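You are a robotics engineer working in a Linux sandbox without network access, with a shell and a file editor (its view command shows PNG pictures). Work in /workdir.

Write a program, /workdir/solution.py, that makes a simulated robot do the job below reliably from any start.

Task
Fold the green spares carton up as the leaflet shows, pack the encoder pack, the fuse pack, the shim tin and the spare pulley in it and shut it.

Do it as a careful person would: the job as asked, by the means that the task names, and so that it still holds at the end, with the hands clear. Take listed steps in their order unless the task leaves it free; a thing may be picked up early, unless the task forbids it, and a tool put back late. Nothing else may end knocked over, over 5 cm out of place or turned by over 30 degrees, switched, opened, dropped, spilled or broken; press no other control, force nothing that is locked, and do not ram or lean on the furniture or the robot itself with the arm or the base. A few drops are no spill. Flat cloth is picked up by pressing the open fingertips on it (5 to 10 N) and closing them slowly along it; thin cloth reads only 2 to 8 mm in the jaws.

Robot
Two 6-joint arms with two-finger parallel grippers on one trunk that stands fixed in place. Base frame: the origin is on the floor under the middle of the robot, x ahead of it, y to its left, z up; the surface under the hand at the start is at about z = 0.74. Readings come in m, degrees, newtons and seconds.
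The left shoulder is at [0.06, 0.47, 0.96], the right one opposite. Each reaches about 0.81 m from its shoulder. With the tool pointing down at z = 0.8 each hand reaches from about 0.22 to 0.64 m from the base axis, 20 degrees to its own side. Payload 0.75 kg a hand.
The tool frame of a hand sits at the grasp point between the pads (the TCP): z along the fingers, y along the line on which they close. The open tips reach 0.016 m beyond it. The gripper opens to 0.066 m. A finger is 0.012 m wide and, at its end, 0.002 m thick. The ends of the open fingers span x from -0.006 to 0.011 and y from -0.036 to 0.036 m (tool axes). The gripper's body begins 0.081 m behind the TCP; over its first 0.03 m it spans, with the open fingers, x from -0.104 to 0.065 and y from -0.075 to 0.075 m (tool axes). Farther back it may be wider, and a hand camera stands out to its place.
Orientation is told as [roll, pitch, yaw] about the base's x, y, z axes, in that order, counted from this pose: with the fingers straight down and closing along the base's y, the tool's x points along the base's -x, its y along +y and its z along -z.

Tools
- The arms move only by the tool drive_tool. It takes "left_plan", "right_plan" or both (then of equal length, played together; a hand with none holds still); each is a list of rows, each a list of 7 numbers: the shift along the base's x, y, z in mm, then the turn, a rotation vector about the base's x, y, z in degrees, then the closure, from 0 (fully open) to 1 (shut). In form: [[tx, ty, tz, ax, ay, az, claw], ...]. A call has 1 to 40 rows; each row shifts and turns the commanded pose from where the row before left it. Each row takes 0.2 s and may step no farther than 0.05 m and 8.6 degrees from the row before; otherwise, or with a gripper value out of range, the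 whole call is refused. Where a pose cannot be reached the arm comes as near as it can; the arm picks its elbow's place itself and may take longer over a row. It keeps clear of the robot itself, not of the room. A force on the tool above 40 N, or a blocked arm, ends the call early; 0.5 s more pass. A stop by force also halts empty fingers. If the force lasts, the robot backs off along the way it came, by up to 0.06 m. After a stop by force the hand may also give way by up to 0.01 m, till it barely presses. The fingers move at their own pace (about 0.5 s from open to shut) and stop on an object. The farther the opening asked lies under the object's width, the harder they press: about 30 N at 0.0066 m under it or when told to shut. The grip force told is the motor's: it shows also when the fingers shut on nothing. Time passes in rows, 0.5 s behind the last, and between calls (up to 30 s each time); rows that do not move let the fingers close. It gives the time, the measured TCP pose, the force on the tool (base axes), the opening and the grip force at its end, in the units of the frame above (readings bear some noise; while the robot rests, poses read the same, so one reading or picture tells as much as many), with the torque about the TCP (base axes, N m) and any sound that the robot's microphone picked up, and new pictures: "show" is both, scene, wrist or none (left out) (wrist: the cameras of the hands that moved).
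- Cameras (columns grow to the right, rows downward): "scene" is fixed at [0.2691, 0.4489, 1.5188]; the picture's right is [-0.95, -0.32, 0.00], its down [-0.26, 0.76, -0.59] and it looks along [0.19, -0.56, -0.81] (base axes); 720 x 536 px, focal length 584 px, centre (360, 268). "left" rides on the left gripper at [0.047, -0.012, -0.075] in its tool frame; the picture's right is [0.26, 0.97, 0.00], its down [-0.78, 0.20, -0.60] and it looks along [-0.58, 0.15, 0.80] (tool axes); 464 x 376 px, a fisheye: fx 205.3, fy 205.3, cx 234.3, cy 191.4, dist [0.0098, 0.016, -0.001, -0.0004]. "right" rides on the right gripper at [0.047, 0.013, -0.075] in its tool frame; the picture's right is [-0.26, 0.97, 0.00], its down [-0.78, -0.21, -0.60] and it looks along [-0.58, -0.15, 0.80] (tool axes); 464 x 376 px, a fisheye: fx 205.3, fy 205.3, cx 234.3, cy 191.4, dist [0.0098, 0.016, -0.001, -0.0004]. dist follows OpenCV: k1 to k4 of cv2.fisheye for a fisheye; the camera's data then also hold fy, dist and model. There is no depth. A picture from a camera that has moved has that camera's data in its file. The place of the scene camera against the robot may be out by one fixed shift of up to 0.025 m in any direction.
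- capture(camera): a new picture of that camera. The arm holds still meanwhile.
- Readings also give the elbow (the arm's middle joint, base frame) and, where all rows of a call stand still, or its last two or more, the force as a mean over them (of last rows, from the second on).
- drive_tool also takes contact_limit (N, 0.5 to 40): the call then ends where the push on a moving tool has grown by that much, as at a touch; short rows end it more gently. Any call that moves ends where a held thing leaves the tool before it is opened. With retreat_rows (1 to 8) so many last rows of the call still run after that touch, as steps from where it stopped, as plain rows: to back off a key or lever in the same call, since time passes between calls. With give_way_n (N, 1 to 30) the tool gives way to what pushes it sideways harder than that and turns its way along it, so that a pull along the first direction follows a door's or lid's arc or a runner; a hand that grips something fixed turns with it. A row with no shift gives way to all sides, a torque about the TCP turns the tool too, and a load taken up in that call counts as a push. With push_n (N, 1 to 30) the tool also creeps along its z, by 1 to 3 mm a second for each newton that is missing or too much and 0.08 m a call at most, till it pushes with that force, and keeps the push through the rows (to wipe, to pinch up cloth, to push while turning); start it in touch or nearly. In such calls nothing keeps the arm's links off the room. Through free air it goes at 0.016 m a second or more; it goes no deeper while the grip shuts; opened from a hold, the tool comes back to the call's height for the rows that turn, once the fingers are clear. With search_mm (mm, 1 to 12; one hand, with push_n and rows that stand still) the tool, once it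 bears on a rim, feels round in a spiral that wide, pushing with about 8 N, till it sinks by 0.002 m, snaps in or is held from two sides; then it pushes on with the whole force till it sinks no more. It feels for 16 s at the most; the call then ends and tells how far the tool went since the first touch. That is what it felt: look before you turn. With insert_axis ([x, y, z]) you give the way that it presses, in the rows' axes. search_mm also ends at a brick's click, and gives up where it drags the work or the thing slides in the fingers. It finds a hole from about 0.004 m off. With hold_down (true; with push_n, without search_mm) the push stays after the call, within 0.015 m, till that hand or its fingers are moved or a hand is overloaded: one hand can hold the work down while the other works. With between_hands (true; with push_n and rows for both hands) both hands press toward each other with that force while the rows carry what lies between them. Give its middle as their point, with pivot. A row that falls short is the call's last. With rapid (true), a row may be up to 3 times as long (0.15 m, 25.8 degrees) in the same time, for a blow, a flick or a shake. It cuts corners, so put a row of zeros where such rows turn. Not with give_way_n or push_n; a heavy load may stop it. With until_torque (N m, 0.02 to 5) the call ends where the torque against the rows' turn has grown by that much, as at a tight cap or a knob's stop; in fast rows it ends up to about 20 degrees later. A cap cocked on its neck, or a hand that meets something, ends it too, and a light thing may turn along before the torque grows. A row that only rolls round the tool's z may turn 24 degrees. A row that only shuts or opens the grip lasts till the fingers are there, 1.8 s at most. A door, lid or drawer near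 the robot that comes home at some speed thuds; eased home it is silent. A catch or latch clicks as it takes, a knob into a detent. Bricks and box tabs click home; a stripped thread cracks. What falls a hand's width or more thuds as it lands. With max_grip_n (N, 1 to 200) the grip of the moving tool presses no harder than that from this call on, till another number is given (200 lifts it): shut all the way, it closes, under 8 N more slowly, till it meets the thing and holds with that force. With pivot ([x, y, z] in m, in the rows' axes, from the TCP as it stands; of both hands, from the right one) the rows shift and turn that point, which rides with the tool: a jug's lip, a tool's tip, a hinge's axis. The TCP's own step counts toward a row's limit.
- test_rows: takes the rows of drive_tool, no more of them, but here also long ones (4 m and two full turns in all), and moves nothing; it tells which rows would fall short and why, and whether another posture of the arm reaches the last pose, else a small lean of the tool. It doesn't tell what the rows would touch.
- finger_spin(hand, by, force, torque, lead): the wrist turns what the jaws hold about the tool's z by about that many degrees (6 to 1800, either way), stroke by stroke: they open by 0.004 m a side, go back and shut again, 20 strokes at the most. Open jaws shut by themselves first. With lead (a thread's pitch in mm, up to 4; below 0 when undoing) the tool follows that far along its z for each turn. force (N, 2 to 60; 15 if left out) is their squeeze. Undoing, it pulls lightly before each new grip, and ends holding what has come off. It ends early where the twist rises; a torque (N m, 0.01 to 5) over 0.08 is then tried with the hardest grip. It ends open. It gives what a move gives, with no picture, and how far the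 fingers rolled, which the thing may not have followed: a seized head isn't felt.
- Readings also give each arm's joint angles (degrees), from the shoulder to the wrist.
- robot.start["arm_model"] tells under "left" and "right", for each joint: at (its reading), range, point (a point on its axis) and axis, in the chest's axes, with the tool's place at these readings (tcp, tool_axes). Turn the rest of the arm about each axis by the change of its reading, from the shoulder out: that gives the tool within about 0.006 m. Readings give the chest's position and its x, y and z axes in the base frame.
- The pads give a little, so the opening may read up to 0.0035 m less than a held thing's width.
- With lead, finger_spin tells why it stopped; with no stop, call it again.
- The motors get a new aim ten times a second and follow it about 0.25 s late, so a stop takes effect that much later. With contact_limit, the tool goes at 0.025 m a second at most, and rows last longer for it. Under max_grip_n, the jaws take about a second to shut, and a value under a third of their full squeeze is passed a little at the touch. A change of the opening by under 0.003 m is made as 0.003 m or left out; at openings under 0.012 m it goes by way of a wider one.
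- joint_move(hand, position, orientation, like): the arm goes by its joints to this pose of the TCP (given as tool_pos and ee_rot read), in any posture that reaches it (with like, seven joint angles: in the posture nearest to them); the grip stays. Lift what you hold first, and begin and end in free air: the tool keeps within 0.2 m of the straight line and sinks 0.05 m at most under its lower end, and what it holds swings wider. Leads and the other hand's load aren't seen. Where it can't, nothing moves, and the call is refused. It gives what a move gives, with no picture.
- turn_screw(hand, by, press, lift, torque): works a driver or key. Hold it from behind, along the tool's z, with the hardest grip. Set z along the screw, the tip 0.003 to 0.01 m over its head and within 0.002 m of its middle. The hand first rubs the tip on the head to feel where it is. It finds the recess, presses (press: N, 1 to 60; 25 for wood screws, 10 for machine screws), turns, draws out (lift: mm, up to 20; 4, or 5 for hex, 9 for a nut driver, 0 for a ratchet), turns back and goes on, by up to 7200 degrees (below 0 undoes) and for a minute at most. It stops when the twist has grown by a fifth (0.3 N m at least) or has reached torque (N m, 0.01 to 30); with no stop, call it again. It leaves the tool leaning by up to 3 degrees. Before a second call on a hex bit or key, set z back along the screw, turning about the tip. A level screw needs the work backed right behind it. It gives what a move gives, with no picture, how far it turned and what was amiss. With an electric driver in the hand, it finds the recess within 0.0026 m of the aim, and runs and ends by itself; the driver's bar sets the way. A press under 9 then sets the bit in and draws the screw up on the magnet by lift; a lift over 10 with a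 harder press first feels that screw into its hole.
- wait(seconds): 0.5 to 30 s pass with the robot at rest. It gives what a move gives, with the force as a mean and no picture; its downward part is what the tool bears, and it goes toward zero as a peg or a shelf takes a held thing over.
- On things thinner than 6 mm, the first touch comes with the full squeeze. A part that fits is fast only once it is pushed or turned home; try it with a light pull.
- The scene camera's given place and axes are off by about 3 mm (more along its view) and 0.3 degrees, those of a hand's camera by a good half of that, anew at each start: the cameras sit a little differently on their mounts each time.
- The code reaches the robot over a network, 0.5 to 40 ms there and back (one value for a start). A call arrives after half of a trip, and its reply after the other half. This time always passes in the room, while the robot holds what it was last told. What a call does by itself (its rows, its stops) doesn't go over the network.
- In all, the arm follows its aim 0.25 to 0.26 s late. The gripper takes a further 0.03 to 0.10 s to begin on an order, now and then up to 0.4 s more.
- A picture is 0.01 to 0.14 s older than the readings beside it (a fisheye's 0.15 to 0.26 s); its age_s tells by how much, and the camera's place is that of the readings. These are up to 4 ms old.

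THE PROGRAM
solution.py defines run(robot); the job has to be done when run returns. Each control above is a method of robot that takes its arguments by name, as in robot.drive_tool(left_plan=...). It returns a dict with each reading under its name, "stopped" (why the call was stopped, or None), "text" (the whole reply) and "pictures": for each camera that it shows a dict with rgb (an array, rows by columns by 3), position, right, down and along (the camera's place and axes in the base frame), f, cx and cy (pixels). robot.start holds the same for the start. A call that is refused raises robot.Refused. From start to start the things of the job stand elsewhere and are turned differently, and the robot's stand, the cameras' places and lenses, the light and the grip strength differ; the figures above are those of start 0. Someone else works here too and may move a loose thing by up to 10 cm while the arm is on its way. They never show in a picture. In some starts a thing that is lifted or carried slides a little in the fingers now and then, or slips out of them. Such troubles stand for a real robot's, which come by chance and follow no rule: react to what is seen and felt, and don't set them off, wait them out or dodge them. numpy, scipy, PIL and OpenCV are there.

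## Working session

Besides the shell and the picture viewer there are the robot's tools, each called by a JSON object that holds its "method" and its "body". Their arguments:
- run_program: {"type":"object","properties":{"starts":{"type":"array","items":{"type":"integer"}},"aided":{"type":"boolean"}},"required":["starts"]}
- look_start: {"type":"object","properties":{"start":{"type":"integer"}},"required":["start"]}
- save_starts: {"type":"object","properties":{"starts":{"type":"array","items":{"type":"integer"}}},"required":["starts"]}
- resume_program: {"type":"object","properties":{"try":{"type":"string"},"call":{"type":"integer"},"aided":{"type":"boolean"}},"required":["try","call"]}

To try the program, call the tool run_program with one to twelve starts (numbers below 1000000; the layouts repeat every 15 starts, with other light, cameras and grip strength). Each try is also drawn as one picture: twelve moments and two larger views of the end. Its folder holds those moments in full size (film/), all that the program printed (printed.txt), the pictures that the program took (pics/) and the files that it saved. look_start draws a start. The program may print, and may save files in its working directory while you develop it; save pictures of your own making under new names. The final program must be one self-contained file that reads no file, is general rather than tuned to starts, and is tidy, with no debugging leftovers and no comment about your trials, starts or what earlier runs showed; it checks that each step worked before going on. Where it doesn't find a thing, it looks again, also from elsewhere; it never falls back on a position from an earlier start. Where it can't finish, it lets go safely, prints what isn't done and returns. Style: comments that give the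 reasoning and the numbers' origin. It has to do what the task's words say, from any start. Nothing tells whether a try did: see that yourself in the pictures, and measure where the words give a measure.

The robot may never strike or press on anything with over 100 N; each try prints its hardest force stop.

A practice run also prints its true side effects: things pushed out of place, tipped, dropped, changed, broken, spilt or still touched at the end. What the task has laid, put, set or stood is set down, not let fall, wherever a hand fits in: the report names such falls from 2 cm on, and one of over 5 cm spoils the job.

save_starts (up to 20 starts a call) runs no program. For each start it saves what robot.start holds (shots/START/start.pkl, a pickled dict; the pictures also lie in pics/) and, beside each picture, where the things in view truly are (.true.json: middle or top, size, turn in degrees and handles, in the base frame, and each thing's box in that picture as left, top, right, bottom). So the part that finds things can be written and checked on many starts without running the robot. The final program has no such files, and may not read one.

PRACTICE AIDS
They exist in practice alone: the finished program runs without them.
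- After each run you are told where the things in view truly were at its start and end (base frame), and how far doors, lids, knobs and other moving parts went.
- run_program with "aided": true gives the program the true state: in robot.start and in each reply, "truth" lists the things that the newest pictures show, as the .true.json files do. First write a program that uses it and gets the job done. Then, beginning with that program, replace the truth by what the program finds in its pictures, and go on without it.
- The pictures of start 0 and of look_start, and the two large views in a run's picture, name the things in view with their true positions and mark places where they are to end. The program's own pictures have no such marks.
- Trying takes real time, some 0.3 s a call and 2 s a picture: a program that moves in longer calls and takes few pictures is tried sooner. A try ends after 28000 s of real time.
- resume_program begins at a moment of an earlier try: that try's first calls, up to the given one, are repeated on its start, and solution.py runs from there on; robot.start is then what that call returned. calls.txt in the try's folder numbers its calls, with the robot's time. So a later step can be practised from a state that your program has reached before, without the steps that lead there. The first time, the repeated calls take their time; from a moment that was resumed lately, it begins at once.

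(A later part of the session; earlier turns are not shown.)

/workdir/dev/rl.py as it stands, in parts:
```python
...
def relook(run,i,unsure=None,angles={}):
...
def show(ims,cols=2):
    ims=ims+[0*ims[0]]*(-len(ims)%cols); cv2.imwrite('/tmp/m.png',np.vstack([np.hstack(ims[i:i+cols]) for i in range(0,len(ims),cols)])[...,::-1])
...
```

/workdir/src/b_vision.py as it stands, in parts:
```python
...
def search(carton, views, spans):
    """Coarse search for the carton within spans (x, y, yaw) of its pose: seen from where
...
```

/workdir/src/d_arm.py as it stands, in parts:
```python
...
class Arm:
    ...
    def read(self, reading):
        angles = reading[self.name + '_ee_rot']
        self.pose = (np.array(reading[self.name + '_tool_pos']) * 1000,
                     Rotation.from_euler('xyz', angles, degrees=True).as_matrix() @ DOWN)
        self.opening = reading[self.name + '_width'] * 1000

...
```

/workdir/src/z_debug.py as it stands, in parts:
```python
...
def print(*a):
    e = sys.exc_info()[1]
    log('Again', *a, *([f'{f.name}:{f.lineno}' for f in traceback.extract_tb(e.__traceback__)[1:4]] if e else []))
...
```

```bash
cd /workdir; cat dev/o.sh dev/m.sh dev/ed.py; ls runs | tail -30; for r in runs/07[3-7]*; do echo $r; grep -E "roll_inner_wall|lock_front|pinch" $r/out.txt | tail -9 | head -9 | cut -c1-110 | tail -4; done 2>/dev/null | head -90
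```

```text
#!/bin/bash
# o.sh RUNGLOB [regex] [from-regex]
cd /workdir; for d in $(ls -d runs/$1* | grep -E "^runs/${1%\$}$( [[ $1 =~ start[0-9]+$ ]] && echo \$)"); do echo "== $d"; sed -n "/${3:-.}/,\$p" $d/out.txt | grep -E "${2:-.}" | sed 's/ f(0,0,0)//g; s/-0\b\([,)]\)/0\1/g' | cut -c1-${W:-260}; done
#!/bin/bash
# dev build: src + debug + main given as text or file
cd /workdir; cat src/[a-y]_*.py src/z_debug.py > solution.py; if [ -f "dev/$1" ]; then cat dev/$1 >> solution.py; else echo -e "def main(bot):\n    $1" >> solution.py; fi; python3 -m py_compile solution.py
def sub(f, a, b, n=1):
    f = '/workdir/' + {'A':'src/a_model.py','B':'src/b_vision.py','C':'src/c_items.py','D':'src/d_arm.py','E':'src/e_table.py','F':'src/f_front.py','G':'src/g_back.py','H':'src/h_shut.py','I':'src/i_run.py','Z':'src/z_debug.py'}.get(f, f)
    s = open(f).read()
    assert s.count(a) == n, (f, a, s.count(a))
    open(f, 'w').write(s.replace(a, b))
071_start5
071_start7
071_start8
072_start13
073_start1
073_start10
073_start11
073_start14
073_start7
073_start9
074_start11
074_start15
074_start16
074_start17
074_start18
074_start19
074_start20
074_start21
074_start23
074_start27
074_start28
074_start7
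075_start11
075_start18
075_start19
075_start20
075_start21
075_start7
076_start11
077_start7
runs/073_start1
[746] pinch:909 R(-59,-1,17) e(-1.4,-1.1,-0.6) f(0,0,0) F(2,-2,6) w8/32 
[785] pinch:909 R(-58,-1,18) e(-0.4,-0.8,-0.2) f(0,0,0) F(1,-1,5) w8/32 
[938] pinch:909 R(-57,0,29) e(0.8,0.1,0.7) f(0,0,0) F(-3,-5,3) w8/32 
[957] pinch:909 R(-58,55,27) e(0.4,0.2,-1.1) f(0,0,0) F(-5,3,2) w8/32 
runs/073_start10
[697] pinch:909 R(-58,0,18) e(-0.3,0.4,-0.0) f(0,0,0) F(2,-3,6) w8/33 
[736] pinch:909 R(-58,1,18) e(-0.4,1.1,-0.4) f(0,0,0) F(0,-1,6) w8/33 
[865] pinch:909 R(-56,1,31) e(1.8,0.7,2.7) f(0,0,0) F(-4,-7,7) w9/32 
[883] pinch:909 R(-57,56,27) e(0.7,0.6,-0.6) f(0,0,0) F(-5,2,4) w8/33 
runs/073_start11
[687] pinch:909 R(-56,-1,19) e(1.7,-0.7,0.6) f(0,0,0) F(-3,-7,4) w9/21 
[751] pinch:909 R(-58,-0,17) e(-0.3,-0.0,-1.4) f(0,0,0) F(2,-4,5) w9/21 
[790] pinch:909 R(-58,-0,18) e(-0.5,-0.3,0.2) f(0,0,0) F(0,-1,7) w9/21 
[916] pinch:909 R(-59,1,32) e(-0.5,0.9,3.7) f(0,0,0) F(-5,-8,6) w9/20 
runs/073_start14
[742] pinch:909 R(-58,-0,18) e(0.5,-0.1,-0.4) f(0,0,0) F(0,-2,6) w8/33 
[781] pinch:909 R(-58,0,17) e(0.3,0.2,-0.7) f(0,0,0) F(1,-1,6) w8/33 
[905] pinch:909 R(-57,0,30) e(0.8,0.0,1.6) f(0,0,0) F(-5,-8,7) w9/33 
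[924] pinch:909 R(-57,55,27) e(0.5,-0.5,-1.0) f(0,0,0) F(-6,3,3) w8/33 
runs/073_start7
runs/073_start9
[738] pinch:909 R(-58,-0,17) e(-0.4,-0.4,-0.9) f(0,0,0) F(1,-1,6) w9/21 
[777] pinch:909 R(-58,-1,19) e(0.4,-0.9,0.9) f(0,0,0) F(2,-4,7) w9/21 
[904] pinch:909 R(-57,-0,29) e(0.7,-0.1,1.1) f(0,0,0) F(-4,-6,4) w9/21 
[924] pinch:909 R(-56,54,27) e(2.3,-1.5,-0.5) f(0,0,0) F(-3,1,2) w9/21 
runs/074_start11
[1101] pinch:918 R(-58,0,18) e(-0.1,0.1,-0.4) f(0,0,0) F(3,-5,7) w9/21 
[1143] pinch:918 R(-57,-1,18) e(0.6,-0.9,-0.1) f(0,0,0) F(1,-1,6) w9/20 
[1282] pinch:918 R(-57,0,29) e(1.4,0.3,1.1) f(0,0,0) F(-4,-7,6) w9/21 
[1302] pinch:918 R(-58,55,28) e(0.1,0.0,-0.3) f(0,0,0) F(-6,2,5) w9/21 !!NEAR {'r-platform': 3}
runs/074_start15
[867] pinch:918 R(-58,-1,18) e(-0.3,-1.3,-0.4) f(0,0,0) F(1,-1,6) w8/33 
[909] pinch:918 R(-58,-1,18) e(-0.1,-0.7,0.0) f(0,0,0) F(1,-1,4) w8/34 
[1124] pinch:918 R(-57,-1,27) e(0.7,-0.5,-1.3) f(0,0,0) F(-1,-4,4) w8/33 
[1145] pinch:918 R(-56,53,29) e(1.7,-2.2,1.2) f(0,0,0) F(-5,3,5) w8/33 
runs/074_start16
runs/074_start17
[819] pinch:918 R(-57,-1,18) e(1.1,-0.7,0.5) f(0,0,0) F(0,-1,5) w8/33 
[861] pinch:918 R(-57,0,17) e(1.1,0.4,-0.6) f(0,0,0) F(3,-3,5) w8/33 
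[1006] pinch:918 R(-58,-2,29) e(0.0,-1.6,1.4) f(0,0,0) F(-5,-8,5) w8/32 
[1066] pinch:918 R(-56,54,29) e(2.1,-1.3,0.5) f(0,0,0) F(-7,2,3) w8/33 
runs/074_start18
runs/074_start19
runs/074_start20
runs/074_start21
runs/074_start23
runs/074_start27
runs/074_start28
runs/074_start7
runs/075_start11
runs/075_start18
[742] pinch:918 R(-59,-0,19) e(-0.5,-0.2,0.7) f(0,0,0) F(2,-3,5) w8/26 
[780] pinch:918 R(-58,0,17) e(0.3,0.4,-1.0) f(0,0,0) F(0,-2,4) w8/26 
[904] pinch:918 R(-58,1,31) e(-0.2,0.7,3.4) f(0,0,0) F(-4,-8,7) w9/26 
[922] pinch:918 R(-57,56,27) e(0.8,1.2,-0.8) f(0,0,0) F(-6,3,4) w9/26 
runs/075_start19
[774] pinch:918 R(-58,-1,18) e(-0.5,-1.3,0.3) f(0,0,0) F(1,-1,6) w8/32 
[812] pinch:918 R(-57,-0,17) e(0.5,-0.3,-0.6) f(0,0,0) F(-1,-0,6) w8/32 
[937] pinch:918 R(-58,-0,29) e(0.2,-0.4,1.4) f(0,0,0) F(-4,-8,3) w8/32 
[956] pinch:918 R(-57,55,28) e(0.9,-0.2,0.1) f(0,0,0) F(-7,2,5) w8/32 
runs/075_start20
runs/075_start21
[780] pinch:918 R(-57,-0,18) e(0.7,-0.3,0.4) f(0,0,0) F(1,-2,7) w8/33 
[819] pinch:918 R(-57,0,17) e(1.2,0.5,-1.0) f(0,0,0) F(-3,2,5) w8/33 
[943] pinch:918 R(-60,-0,29) e(-2.1,-0.1,0.9) f(0,0,0) F(-3,-7,3) w8/33 
[962] pinch:918 R(-58,55,27) e(0.1,-0.2,-1.2) f(0,0,0) F(-4,2,4) w9/33 
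runs/075_start7
[512] roll_inner_wall:1607 R(-1,100,100) e(-0.6,0.8,-0.8) f(0,0,0) F(1,-5,-3) w66/0 
Again Trying to roll the inner wall in and lock it: the right arm cannot reach lock_front:1641 roll_inner_wall
[560] roll_inner_wall:1607 R(-2,103,100) e(-0.6,2.9,-0.9) f(0,0,0) F(1,-5,-5) w66/0 
Again Trying to roll the inner wall in and lock it: the right arm cannot reach lock_front:1641 roll_inner_wall
runs/076_start11
runs/077_start7
[403] roll_inner_wall:1616 R(-45,53,12) e(-0.9,-1.8,2.8) f(2,0,-2) F(-1,-2,6) w38/4 L(55,-27,6) e(0.2,-1.4,0.1
[404] roll_inner_wall:1616 R(-45,54,7) e(-0.6,-1.4,1.0) f(2,0,-3) F(-1,-3,6) w37/4 L(55,-27,6) e(0.2,-1.4,0.1)
[406] pinch:918 R(-59,55,5) e(0.4,-0.9,-0.4) f(0,0,-1) F(5,-11,-4) w9/17 
   >> #19 lock_front:1656 r m0.87 fix(0.3,-0.2,-0.3,1.6,0.7,0.4) true (397,46,-5) est (1.9,1.2,0.1)  lbe=-43 r
```

```bash
cd /workdir; cat > dev/sinks.py <<'E'
import sys,glob,re
for pat in sys.argv[1:]:
  for f in sorted(glob.glob(f'/workdir/runs/{pat}*/out.txt')):
    L=open(f).read().split('\n')
    for i,l in enumerate(L):
        if 'pinch:' in l and 'roll_inner' in L[i-1]:
            o=[]
            rows=[x for x in L[max(0,i-22):i+1] if x.startswith('[')][-8:]
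            for x in rows:
                m=re.search(r'R\(([^)]*)\) e\(([^)]*)\) f\(([^)]*)\) F\(([^)]*)\) w(\d+)/(\S+)',x)
                if not m: continue
                p=[float(a) for a in m[1].split(',')]; w=float(m[5])
                o.append(f"{p[0]+w/2:.0f},{p[2]:.0f} w{w:.0f}/{m[6]} f{m[3].split(',')[2]}")
            nxt=[x for x in L[i:i+40] if 'Again' in x or 'MARK locked' in x][:1]
            print(f.split('/')[-2].replace('start',''),' | '.join(o),'OK' if nxt and 'MARK' in nxt[0] else 'BAD')
E
python3 dev/sinks.py 06[6-9] 07
```

```text
073_1 -31,29 w56/1 f-8 | -26,28 w47/0 f-4 | -26,25 w38/0 f-5 | -26,20 w38/6 f-6 | -26,15 w37/4 f-6 | -26,10 w37/4 f-5 | -26,6 w37/3 f-5 | -54,4 w8/26 f-2 OK
073_10 -28,27 w47/0 f-3 | -24,25 w38/0 f-3 | -26,20 w37/5 f-4 | -26,14 w36/2 f-5 | -24,9 w39/6 f-4 | -27,8 w36/5 f0 | -28,3 w35/3 f-3 | -53,4 w8/26 f3 OK
073_11 -32,30 w56/1 f-5 | -24,29 w47/0 f-2 | -25,25 w36/4 f-3 | -25,20 w36/4 f-4 | -22,10 w39/2 f-5 | -22,10 w36/9 f0 | -22,9 w36/4 f0 | -42,8 w15/16 f0 OK
073_14 -26,28 w47/0 f-2 | -27,25 w38/2 f-3 | -26,19 w37/5 f-4 | -24,14 w38/4 f-4 | -25,12 w38/4 f-2 | -27,7 w36/3 f0 | -27,3 w36/3 f-4 | -54,3 w9/17 f2 OK
073_9 -25,25 w38/1 f-2 | -25,20 w38/2 f-3 | -24,15 w39/3 f-4 | -24,10 w39/3 f-2 | -26,6 w36/4 f0 | -24,3 w36/1 f0 | -24,3 w36/0 f-3 | -42,3 w19/18 f3 OK
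074_11 -32,28 w56/1 f-6 | -26,27 w47/0 f-2 | -23,27 w38/0 f-2 | -25,21 w36/3 f-5 | -22,9 w39/5 f-6 | -22,9 w39/4 f-0 | -23,8 w38/9 f0 | -26,8 w36/17 f1 BAD
074_11 -34,27 w56/1 f-8 | -26,29 w47/0 f-1 | -28,24 w37/2 f-3 | -28,20 w37/3 f-3 | -28,13 w37/3 f-4 | -27,11 w38/4 f-1 | -28,9 w37/4 f-2 | -56,9 w9/18 f-2 OK
074_15 -31,30 w56/1 f-7 | -24,28 w47/0 f-3 | -26,24 w38/2 f-4 | -28,19 w37/4 f-4 | -28,16 w37/3 f-5 | -28,12 w37/4 f-4 | -28,7 w37/4 f-5 | -55,5 w8/25 f-3 OK
074_17 -26,27 w47/0 f-6 | -30,22 w34/4 f-6 | -24,18 w37/3 f-4 | -24,16 w37/3 f-4 | -24,13 w37/3 f-4 | -25,4 w36/2 f0 | -25,2 w36/3 f-6 | -52,2 w8/28 f0 OK
075_18 -32,28 w57/0 f-6 | -26,28 w47/0 f-2 | -27,27 w38/2 f-3 | -26,20 w38/1 f-5 | -25,13 w40/5 f-6 | -24,11 w40/5 f-2 | -26,9 w37/4 f-3 | -52,9 w8/26 f-2 OK
075_19 -24,27 w47/0 f-4 | -26,24 w36/4 f-4 | -27,20 w36/3 f-4 | -26,14 w37/2 f-5 | -26,12 w37/3 f-3 | -25,7 w38/2 f0 | -28,4 w35/2 f-5 | -53,4 w8/32 f-0 OK
075_21 -30,30 w56/1 f-6 | -26,30 w47/0 f-3 | -26,26 w39/1 f-5 | -28,20 w37/3 f-6 | -29,15 w36/3 f-6 | -28,11 w37/4 f-5 | -28,6 w37/4 f-5 | -54,5 w8/28 f-2 OK
075_7 -32,29 w56/1 f-6 | -24,29 w46/0 f-2 | -26,24 w38/1 f-3 | -26,19 w37/2 f-3 | -26,10 w39/1 f-3 | -26,9 w39/2 f2 | -30,8 w35/2 f2 | -54,22 w9/25 f4 BAD
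```

```bash
cd /workdir; sed -n 1,110p src/a_model.py
```

```text
"""Folds the green spares carton up, packs the four spares in it and shuts it.

Units are mm, degrees and newtons. Work on the carton is planned in its own frame: the
origin is on the table under the middle of the base, u points to the lid, v to the left
and z up. Whatever is done on both sides is written for the left and mirrored.

The arms are soft, their readings are some mm off and their force readings are mostly
friction. So a hand looks at the carton before it touches it, from the attitude it will
work in, and forces are set through the joints' stiffness instead of being read.
"""
from collections import namedtuple
from contextlib import suppress
from functools import partial
from itertools import product, takewhile

import cv2
import numpy as np
from scipy.spatial.transform import Rotation

TABLE = 740.  # height of the table top, from the task
CARD = 3.     # thickness of the card


class Trouble(Exception):
    """A step has not worked; the text says what was seen or felt."""


# ---------------------------------------------------------------- geometry

def V(*a):
    return np.array(a, float)


def sind(a):
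    return np.sin(np.radians(a))


def cosd(a):
    return np.cos(np.radians(a))


def norm(a):
    return np.linalg.norm(a, axis=-1)


def turn(vector):
    """Rotation matrix of a rotation vector."""
    v = np.radians(np.array(vector, float))
    a = np.sqrt(v @ v)
    if a < 1e-12:
        return np.eye(3)
    x, y, z = v / a
    K = np.array([[0, -z, y], [z, 0, -x], [-y, x, 0]])
    return np.eye(3) + np.sin(a) * K + (1 - np.cos(a)) * K @ K


def rotvec(R):
    return np.degrees(Rotation.from_matrix(R).as_rotvec())


def rx(a):
    return turn((a, 0, 0))


def ry(a):
    return turn((0, a, 0))


def rz(a):
    return turn((0, 0, a))


def lean_and_yaw(R):
    """A rotation as a turn about z followed by a lean; the four numbers blend without wrapping."""
    yaw = np.degrees(np.arctan2(R[1, 0] - R[0, 1], R[0, 0] + R[1, 1]))
    return np.r_[rotvec(R @ rz(-yaw)), yaw]


def wrap(a, period=360):
    return (a + period / 2) % period - period / 2


UP = V(0, 0, 1)


# ---------------------------------------------------------------- the carton

def mirrored(outline):
    return [(u, -v) for u, v in outline][::-1]


def symmetric(half):
    return half + mirrored(half)


# The blank's outline and creases, measured in wrist pictures of it lying flat.
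SIDE = [(-58.2, 91.5), (58.2, 91.5), (58.2, 135.3), (-58.2, 135.3)]
FRONT_EAR = [(-58.2, 94.6), (-58.2, 133.3), (-95, 133.3), (-114.2, 124.3), (-114.2, 94.6)]
BACK_EAR = [(58.2, 94.6), (108.2, 94.6), (108.2, 124.3), (90, 133.3), (58.2, 133.3)]
WING = [(110.5, 87.3), (210.9, 87.3), (197.3, 123.5), (149.5, 123.5), (135, 116.2),
        (122, 107.3), (114, 98.3)]
INNER = [(-152.8, 32), (-156.1, 34), (-156.1, 68), (-152.8, 70), (-152.8, 87.7), (-111.4, 89.3)]

# Every crease is at 0 degrees in the flat blank and at 90 in the shut carton.
Panel = namedtuple('Panel', 'parent hinge axis outline')
PANELS = {
    'base': Panel(None, None, None, symmetric([(-61.5, 91.5), (61.5, 91.5)])),
    'left side': Panel('base', (0, 91.5), (1, 0), SIDE),
    'right side': Panel('base', (0, -91.5), (-1, 0), mirrored(SIDE)),
    'left front ear': Panel('left side', (-58.2, 0), (0, 1), FRONT_EAR),
```

```bash
cd /workdir; W=200 dev/o.sh 075_start7 "." "pinch:918" | head -16; W=230 dev/o.sh 075_start21 "." "pinch:918" | head -14; sed -n 150,280p src/b_vision.py
```

```text
== runs/075_start7
[403] pinch:918 R(-59,51,22) e(1.4,-5.2,17.3) f(0,0,4) F(2,-3,10) w9/25 
[405] let_go:1325 L(56,-30,12) e(-0.6,-1.5,-3.4) F(5,3,-7) w66/0 
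[407] let_go:1326 L(57,-37,88) e(0.4,1.0,-1.5) F(7,5,-4) w66/0 
[410] press_tabs_home:1624 L(-57,-59,80) e(-0.8,0.5,-0.5) F(6,6,-4) w66/0 !!NEAR {'hands': 7}
   >> #40 press_tabs_home:1624 l m0.76 fix(-1.9,-2.4,-2.3,0.4,3.7,-0.9) true (402,48,-5) est (-5.3,3.0,-0.6) tilt 7 ls=92 rs=88 lfe=90 rfe=90 lbe=-43 rbe=-44 fw=90 wt=-1~75 iw=25~105
[411] press_tabs_home:1625 L(-28,-72,89) e(0.0,0.0,0.0) F(-3,-11,12) w5/19 STOP stopped in row 3 (left hand): the force on the tool passed its limit at 42 N (the readings are from after the stop); the
Again Trying to roll the inner wall in and lock it: stopped in row 3 (left hand): the force on the tool passed its limit at 42 N (the readings are from after the stop); the commanded pose is now the m
[412] clear_hands:2107 R(-46,60,24) e(0.5,-0.1,-0.2) F(3,-5,6) w5/25 L(-27,-68,90) e(0.8,4.4,1.1) F(7,-2,8) w0/16 
[420] clear_hands:2114 R(-51,59,87) e(-4.5,-2.3,-7.2) F(1,-1,-6) w19/2 
[422] clear_hands:2114 L(-47,-75,147) e(-10.8,11.8,-5.2) F(5,4,-4) w0/16 
[427] survey:1078 L(337,180,236) e(-13.0,-10.4,-4.3) F(2,-1,-4) w66/0 R(345,-186,238) e(-4.6,3.8,-2.0) F(8,6,1) w66/0 
[432] survey:1078 L(468,108,239) e(-2.4,-2.5,-1.5) F(-10,11,-5) w66/0 R(468,-109,239) e(-2.5,0.7,-1.1) F(-11,-10,-6) w66/0 
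[436] survey:1078 L(328,287,239) e(-1.7,-3.3,-0.6) F(6,-5,0) w66/0 R(329,-289,240) e(-0.7,0.6,0.5) F(7,4,1) w66/0 
[440] survey:1078 L(478,251,238) e(-2.2,1.4,-2.3) F(-8,4,-1) w66/0 R(479,-249,238) e(-1.4,0.6,-2.4) F(-8,-5,-1) w66/0 
[444] work_from:1340 R(62,188,148) e(-0.3,-0.3,-2.1) F(2,-1,3) w66/0 L(-46,-196,148) e(0.4,0.5,-2.1) F(0,0,3) w66/0 
== runs/075_start21
[398] pinch:918 R(-58,55,5) e(2.1,-0.9,0.3) f(0,0,-2) F(4,-7,-3) w8/28 
[400] let_go:1325 L(63,-32,13) e(-1.1,-1.0,-2.9) F(10,6,-7) w66/0 
[401] let_go:1326 L(63,-39,87) e(-0.7,1.5,-2.7) F(5,3,-5) w66/0 
[405] press_tabs_home:1624 L(-55,-61,80) e(0.6,-0.8,0.5) F(8,6,-3) w66/0 
   >> #32 press_tabs_home:1624 l m0.91 fix(0.8,-2.7,0.0,-0.2,-1.7,-0.6) true (401,50,-4) est (1.6,-1.9,-0.9)  lbe=-44 rbe=-44 wt=71~75 iw=109~105
[406] press_tabs_home:1625 L(-58,-61,52) e(-2.2,-1.4,-3.3) F(1,1,3) w0/23 
[407] press_tabs_home:1625 L(-57,-60,54) e(-0.6,-0.3,-1.4) F(-3,0,-3) w0/24 
[410] press_tabs_home:1626 L(-54,-60,48) e(1.8,-0.1,2.4) f(0,0,-26) F(0,1,28) w0/23 
[412] press_tabs_home:1627 R(-61,59,5) e(1.8,-0.2,0.2) F(5,-10,-4) w20/0 heard: click, click 
[414] press_tabs_home:1629 L(-54,-60,58) e(1.3,0.6,2.3) F(1,3,-6) w0/23 
[415] press_tabs_home:1630 R(-61,60,73) e(-0.5,0.8,-2.7) F(0,-1,-6) w20/0 L(-56,-89,101) e(0.1,0.8,1.1) F(8,6,-3) w66/0 
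   >> #33 lock_front:1654 r m0.79 fix(-2.1,0.2,-7.2,-1.6,-4.0,2.2) true (402,49,-5) est (-2.6,-3.7,0.1)  lbe=-44 rbe=-44
MARK locked call 242 t 416.8
        edges = visible_edges(carton, view, panels)
        _, sharp, offsets = profile(view, edges, reach)
        shift, height = peaks(sharp * np.exp(-0.5 * (offsets / (reach + 1)) ** 2 * (reach > 4)), offsets)
        found = edges.pixel + edges.normal * shift[:, None]

        def misses(x):
            carton.pose, view.fix = x[:3], x[3:9]
            carton.angles.update(zip(names, x[9:]))
            R, t = carton.panels()
            P = np.einsum('nij,nj->ni', R[edges.panel], edges.flat) + t[edges.panel]
            return np.sum((found - project(view.camera(), P)) * edges.normal, 1)

        x = solve(misses, x, x0, trust, edges.weight * (height > 4), reach)


def draw(carton, view):
    """Where the model has green in a view: on the panels, but not on their brown cut edges."""
    (R, t), cam = carton.panels(), view.camera()
    image = np.zeros(view.green.shape, 'u1')

    def pixels(points):
        return np.round(project(cam, points) * 8).astype('i4')

    for i, outline in enumerate(OUTLINES):
        for face in (0, CARD):
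            cv2.fillPoly(image, [pixels((outline + face * UP) @ R[i].T + t[i])], 1, shift=3)
    middle = np.einsum('nij,nj->ni', R[EDGE_PANEL], np.c_[EDGE_AT, 0 * EDGE_PANEL + CARD / 2]) + t[EDGE_PANEL]
    out, face = np.einsum('nij,nj->ni', R[EDGE_PANEL], EDGE_OUT), R[EDGE_PANEL, :, 2]
    shows = ((np.sum(out * (cam['at'] - middle), 1) > 0.3 * norm(cam['at'] - middle))
             & (cast(R, t, cam['at'], middle + out) > 1) & (EDGE_CREASE == 0))
    corners = [middle + 1.5 * a * np.cross(out, face) + 1.2 * b * face for a, b in ((1, 1), (1, -1), (-1, -1), (-1, 1))]
    for patch in pixels(np.stack(corners, 1)[shows]):
        cv2.fillConvexPoly(image, patch, 0, shift=3)
    return image


def scan(carton, view, name, low, high):
    """Sets a crease to the angle between low and high that the picture bears out best. It
    leaves the expected angle only for more than a pixel of evidence to the degree."""
    trial, seen = carton.copy(), (2 * view.green.clip(0, 1) - 1) * view.free

    def score(angle):
        trial.angles[name] = angle
        return np.sum(draw(trial, view) * seen) - abs(angle - carton.angles[name])

    rough = max(np.arange(low, high + 0.1, 2.5), key=score)
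    carton.angles[name] = max(rough + V(-1, 0, 1), key=score)


def search(carton, views, spans):
    """Coarse search for the carton within spans (x, y, yaw) of its pose: seen from where
    the cameras are, its panels have to be green and a band of table round it must not be."""
    folded = placed(carton.angles)
    grid = np.mgrid[-176:260:14, -147:148:14].reshape(2, -1).T.astype(float)
    on = np.array([folded[NAMES[i]][0] @ V(*p, CARD) + folded[NAMES[i]][1]
                   for p, i in zip(grid, panel_at(grid)) if i >= 0])
    gap = norm(grid[:, None] - on[:, :2]).min(1)
    off = np.c_[grid, 0 * gap][(gap > 12) & (gap < 32)]
    points, sign = np.r_[on, off], np.r_[np.ones(len(on)), -np.ones(len(off))]
    images = [(cv2.GaussianBlur((2 * v.green.clip(0, 1) - 1) * v.free, (0, 0), 2), v.camera())
              for v in views]
    for steps in ((12, 12, 6), (3, 3, 2)):
        xs, ys, yaws = (c + np.arange(-s, s + 1, d) for c, s, d in zip(carton.pose, spans, steps))
        places = np.stack(np.meshgrid(xs, ys, [TABLE]), -1).reshape(-1, 1, 3)
        scores = np.array([sum(sample(image, project(cam, places + points @ rz(yaw).T)) @ sign
                               for image, cam in images) for yaw in yaws])
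        i, j = np.unravel_index(scores.argmax(), scores.shape)
        carton.pose, spans = V(*places[j, 0, :2], yaws[i]), steps


def match(carton, view, pose_trust, unsure, reaches):
    """One fit, with edges sought so many pixels off. Returns the share of the expected edges
    that then show, the carton and the view's fix."""
    found, guess = carton.copy(), carton.copy()
    view.fix = view.guess.copy()
    skipped = [i for name in unsure for i in family(name)]
    bent = {n: 2.5 for n in CREASES if abs(found.angles[n]) > 1 and NAMES.index(n) not in skipped}
    fit(found, view, guess, pose_trust, bent, reaches, skipped)
    if unsure:
        for name in unsure:
            scan(found, view, name, *unsure[name])
            guess.angles[name] = found.angles[name]
        bent = {n: 2.5 for n in CREASES if abs(found.angles[n]) > 1}
        fit(found, view, guess, pose_trust, bent, (5, 3, 2))
    expected, seen = support(found, view)
    return seen / (expected + 15), found, view.fix


def locate(carton, view, pose_trust, unsure=()):
    """The carton as a view shows it, starting from what is known, or None if the picture does
    not bear it out. `unsure` gives the range of each crease that may have changed."""
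    near = 20, 14, 9, 6, 4, 3, 2
    fits = [match(carton, view, pose_trust, unsure, near)]
    if fits[0][0] < 0.7:  # from close by, 10 mm of error are 40 pixels
        fits.append(match(carton, view, pose_trust, unsure, (45, 45, 30, 30) + near))
    share, found, view.fix = max(fits, key=lambda result: result[0])
    return found if share > 0.5 else None


# The fingers' outline near the tips, measured in wrist pictures: for each straight edge its
# start (y from the jaw), its direction, a way out of the finger and the stretch used.
FINGER_LINES = [
    ((-1.44, 0, 16), (-0.305, 0.07, -1), (-1, 0, 0), range(3, 36, 2)),
    ((8.21, 2, 16), (0.206, 0.412, -1), (1, 1, 0), range(3, 36, 2)),
    ((0, 0, 15.35), (1, 0, 0), (0, 0, 1), range(7)),
]


def finger_edges(width):
    rows = [np.array([V(*start) + V(0, width / 2, 0) + s * V(*along), along, out]) * [1, side, 1]
            for side in (1, -1) for start, along, out, stretch in FINGER_LINES for s in stretch]
    return np.moveaxis(rows, 1, 0)


def mount_error(view, R, width):
    """How far (tool axes) a wrist camera sits from its given place, by its own fingertips."""
    cam = view.camera()
    at, along, out = (a @ R.T for a in finger_edges(width))
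    at, x = at + view.tcp, np.zeros(3)
    for reach in (10, 6, 3, 2):
        pixel = project(cam, at - R @ x)
        normal = (project(cam, at - R @ x + along) - pixel)[:, ::-1] * [1, -1]
        normal *= (np.sign(np.sum((project(cam, at - R @ x + out) - pixel) * normal, 1)) / norm(normal))[:, None]
        offsets = np.arange(-reach - 1, reach + 1.01, 0.5)
        bright = sample(view.bright, pixel[:, None] + normal[:, None] * offsets[:, None])
        shift, height = peaks(bright[:, 4:] - bright[:, :-4], offsets[2:-2])
        found = pixel + normal * shift[:, None]
        x = solve(lambda x: np.sum((found - project(cam, at - R @ x)) * normal, 1),
                  x, np.zeros(3), np.full(3, 2.), height > 25, reach)
    return x
```

```bash
cd /workdir; cat dev/rl.py; ls dev
```

```text
# re-run a logged look: rl.py RUN idx [unsure expr] [angles expr]  -> /tmp/m.png with the model drawn
import sys,pickle,glob,time
src=''.join(open(f).read() for f in sorted(glob.glob('/workdir/src/[a-c]_*.py'))); exec(src)
np.set_printoptions(precision=1,suppress=True,linewidth=200)
def relook(run,i,unsure=None,angles={}):
    p=pickle.load(open(glob.glob(f'/workdir/runs/{run}*')[0]+'/log.pkl','rb'))[i]
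    v=View(p['pic'],p['tcp'],p['mount'],p['guess'],(4,4,3,2,2,1.5)); c=Carton(*p['carton']); c.angles.update(angles)
    moved,un=p.get('args',(True,())); un=un if unsure is None else unsure; t=time.time()
    f=locate(c,v,(6,6,3) if moved else (1,1,.5),un); tr=p.get('true')
    if f is None: sh=c.copy(); search(sh,[v],(108,108,30)); f=locate(sh,v,(20,20,6),un); print('searched')
    print(run,i,f'{time.time()-t:.1f}s',v.fix,f and f.pose-(tr[0] if tr else 0),f and {n:(round(f.angles[n]),tr and round(tr[1][n])) for n in un})
    im=p['pic']['rgb'].copy(); im=cv2.resize((255*(im/255)**.75).astype('u1'),None,fx=1.5,fy=1.5); d=cv2.resize(draw(f or c,v)*255,None,fx=1.5,fy=1.5)>127
    for q in visible_edges(f or c,v).pixel: cv2.circle(im,(int(q[0]*1.5+.75),int(q[1]*1.5+.75)),2,(255,255,0),-1)
    im[cv2.morphologyEx(d.astype('u1'),cv2.MORPH_GRADIENT,np.ones((2,2),'u1'))>0]=(255,0,255); return im
def show(ims,cols=2):
    ims=ims+[0*ims[0]]*(-len(ims)%cols); cv2.imwrite('/tmp/m.png',np.vstack([np.hstack(ims[i:i+cols]) for i in range(0,len(ims),cols)])[...,::-1])
if __name__=='__main__':
    show([eval('relook('+a+')') for a in sys.argv[1:]])
b.sh
dry.py
e1.py
e10.py
e2.py
e3.py
e4.py
e5.py
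e6.py
e7.py
e8.py
e9.py
ed.py
fake.py
geo.py
itemev.py
lay.py
lib0.py
lib1.py
lib2.py
m.sh
map.py
mont.py
o.sh
rl.py
s.sh
sinks.py
src_064
src_072
src_yaw0
steps.py
t1.py
t10.py
t11.py
t12.py
t13.py
t14.py
t15.py
t2.py
t3.py
t4.py
t5.py
t6.py
t7.py
t8.py
t9.py
tall.py
tk.sh
tk2.sh
vis0.py
vis1.py
x1.py
x2.py
x3.py
x4.py
x5.py
```

```bash
cd /workdir; cat > /tmp/t.py <<'E'
import sys; sys.argv=['x']; exec(open('/workdir/dev/rl.py').read().split("if __name__")[0])
import re
ims=[]
for d in sorted(glob.glob('/workdir/runs/07[3-7]*')):
    try: txt=open(d+'/out.txt').read()
    except: continue
    for m in re.finditer(r'#(\d+) press_tabs_home',txt):
        im=relook(d.split('/')[-1]+'',int(m[1]),{'wall top':(0,80),'inner wall':(0,110)}) if not glob.glob(d+'?') else None
        if im is not None and ('start7' in d or 'start21' in d or 'start18' in d): ims.append(im)
show(ims[:4])
E
python3 /tmp/t.py
```

```text
073_start10 32 0.6s [ 2.8  0.3  0.7 -1.2 -0.8 -1.1] [ 2.1  1.2 -1.1] {'wall top': (76, 71), 'inner wall': (105, 110)}
073_start11 32 0.6s [-1.5  5.7 -1.1  1.5  1.  -0.4] [0.4 3.8 0.4] {'wall top': (75, 71), 'inner wall': (105, 109)}
073_start11 33 0.6s [ 0.3  2.3 -1.   1.4  1.  -0.6] [ 0.9 -1.2  0.2] {'wall top': (75, 71), 'inner wall': (105, 109)}
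073_start14 34 0.6s [-3.2 -0.4 -3.6  0.4 -2.5  1. ] [-0.4  5.  -0. ] {'wall top': (76, 71), 'inner wall': (105, 109)}
073_start9 34 0.6s [ 0.3  0.5 -4.3  2.   1.5 -1. ] [-0.2 -3.6  0.1] {'wall top': (75, 72), 'inner wall': (105, 108)}
074_start11 45 0.6s [-0.2  0.5 -0.4  1.4  1.2 -1.2] [ 0.4 -3.9 -0.5] {'wall top': (75, 72), 'inner wall': (105, 108)}
074_start15 34 0.6s [-1.7  0.4  0.6 -0.5 -0.4 -0.6] [0.2 2.1 1.3] {'wall top': (78, 72), 'inner wall': (105, 108)}
074_start17 31 0.6s [-0.6  0.1 -1.5  0.5 -1.3 -2.1] [ 1.9 -0.1  1.4] {'wall top': (75, 71), 'inner wall': (105, 109)}
075_start18 34 0.6s [ 0.7 -3.  -0.   0.3  0.4  0.3] [ 1.9 -2.6  0.1] {'wall top': (75, 71), 'inner wall': (105, 109)}
075_start19 36 0.6s [ 0.1  1.5 -0.2  0.3  1.7  1.7] [-0.1 -0.4 -0.2] {'wall top': (76, 71), 'inner wall': (105, 110)}
075_start21 32 0.6s [ 0.8 -2.7 -0.  -0.3 -1.7 -0.6] [ 1.6 -1.8 -0.9] {'wall top': (75, 71), 'inner wall': (105, 109)}
075_start7 40 0.6s [-0.9 -0.9 -4.6 -0.3  3.8 -0.9] [-7.7 -0.3  0.6] {'wall top': (75, -1), 'inner wall': (105, 25)}
077_start7 18 0.6s [-1.6 -1.  -0.8  0.  -2.3 -1. ] [-0.2  1.5  0.3] {'wall top': (76, 71), 'inner wall': (105, 109)}
```

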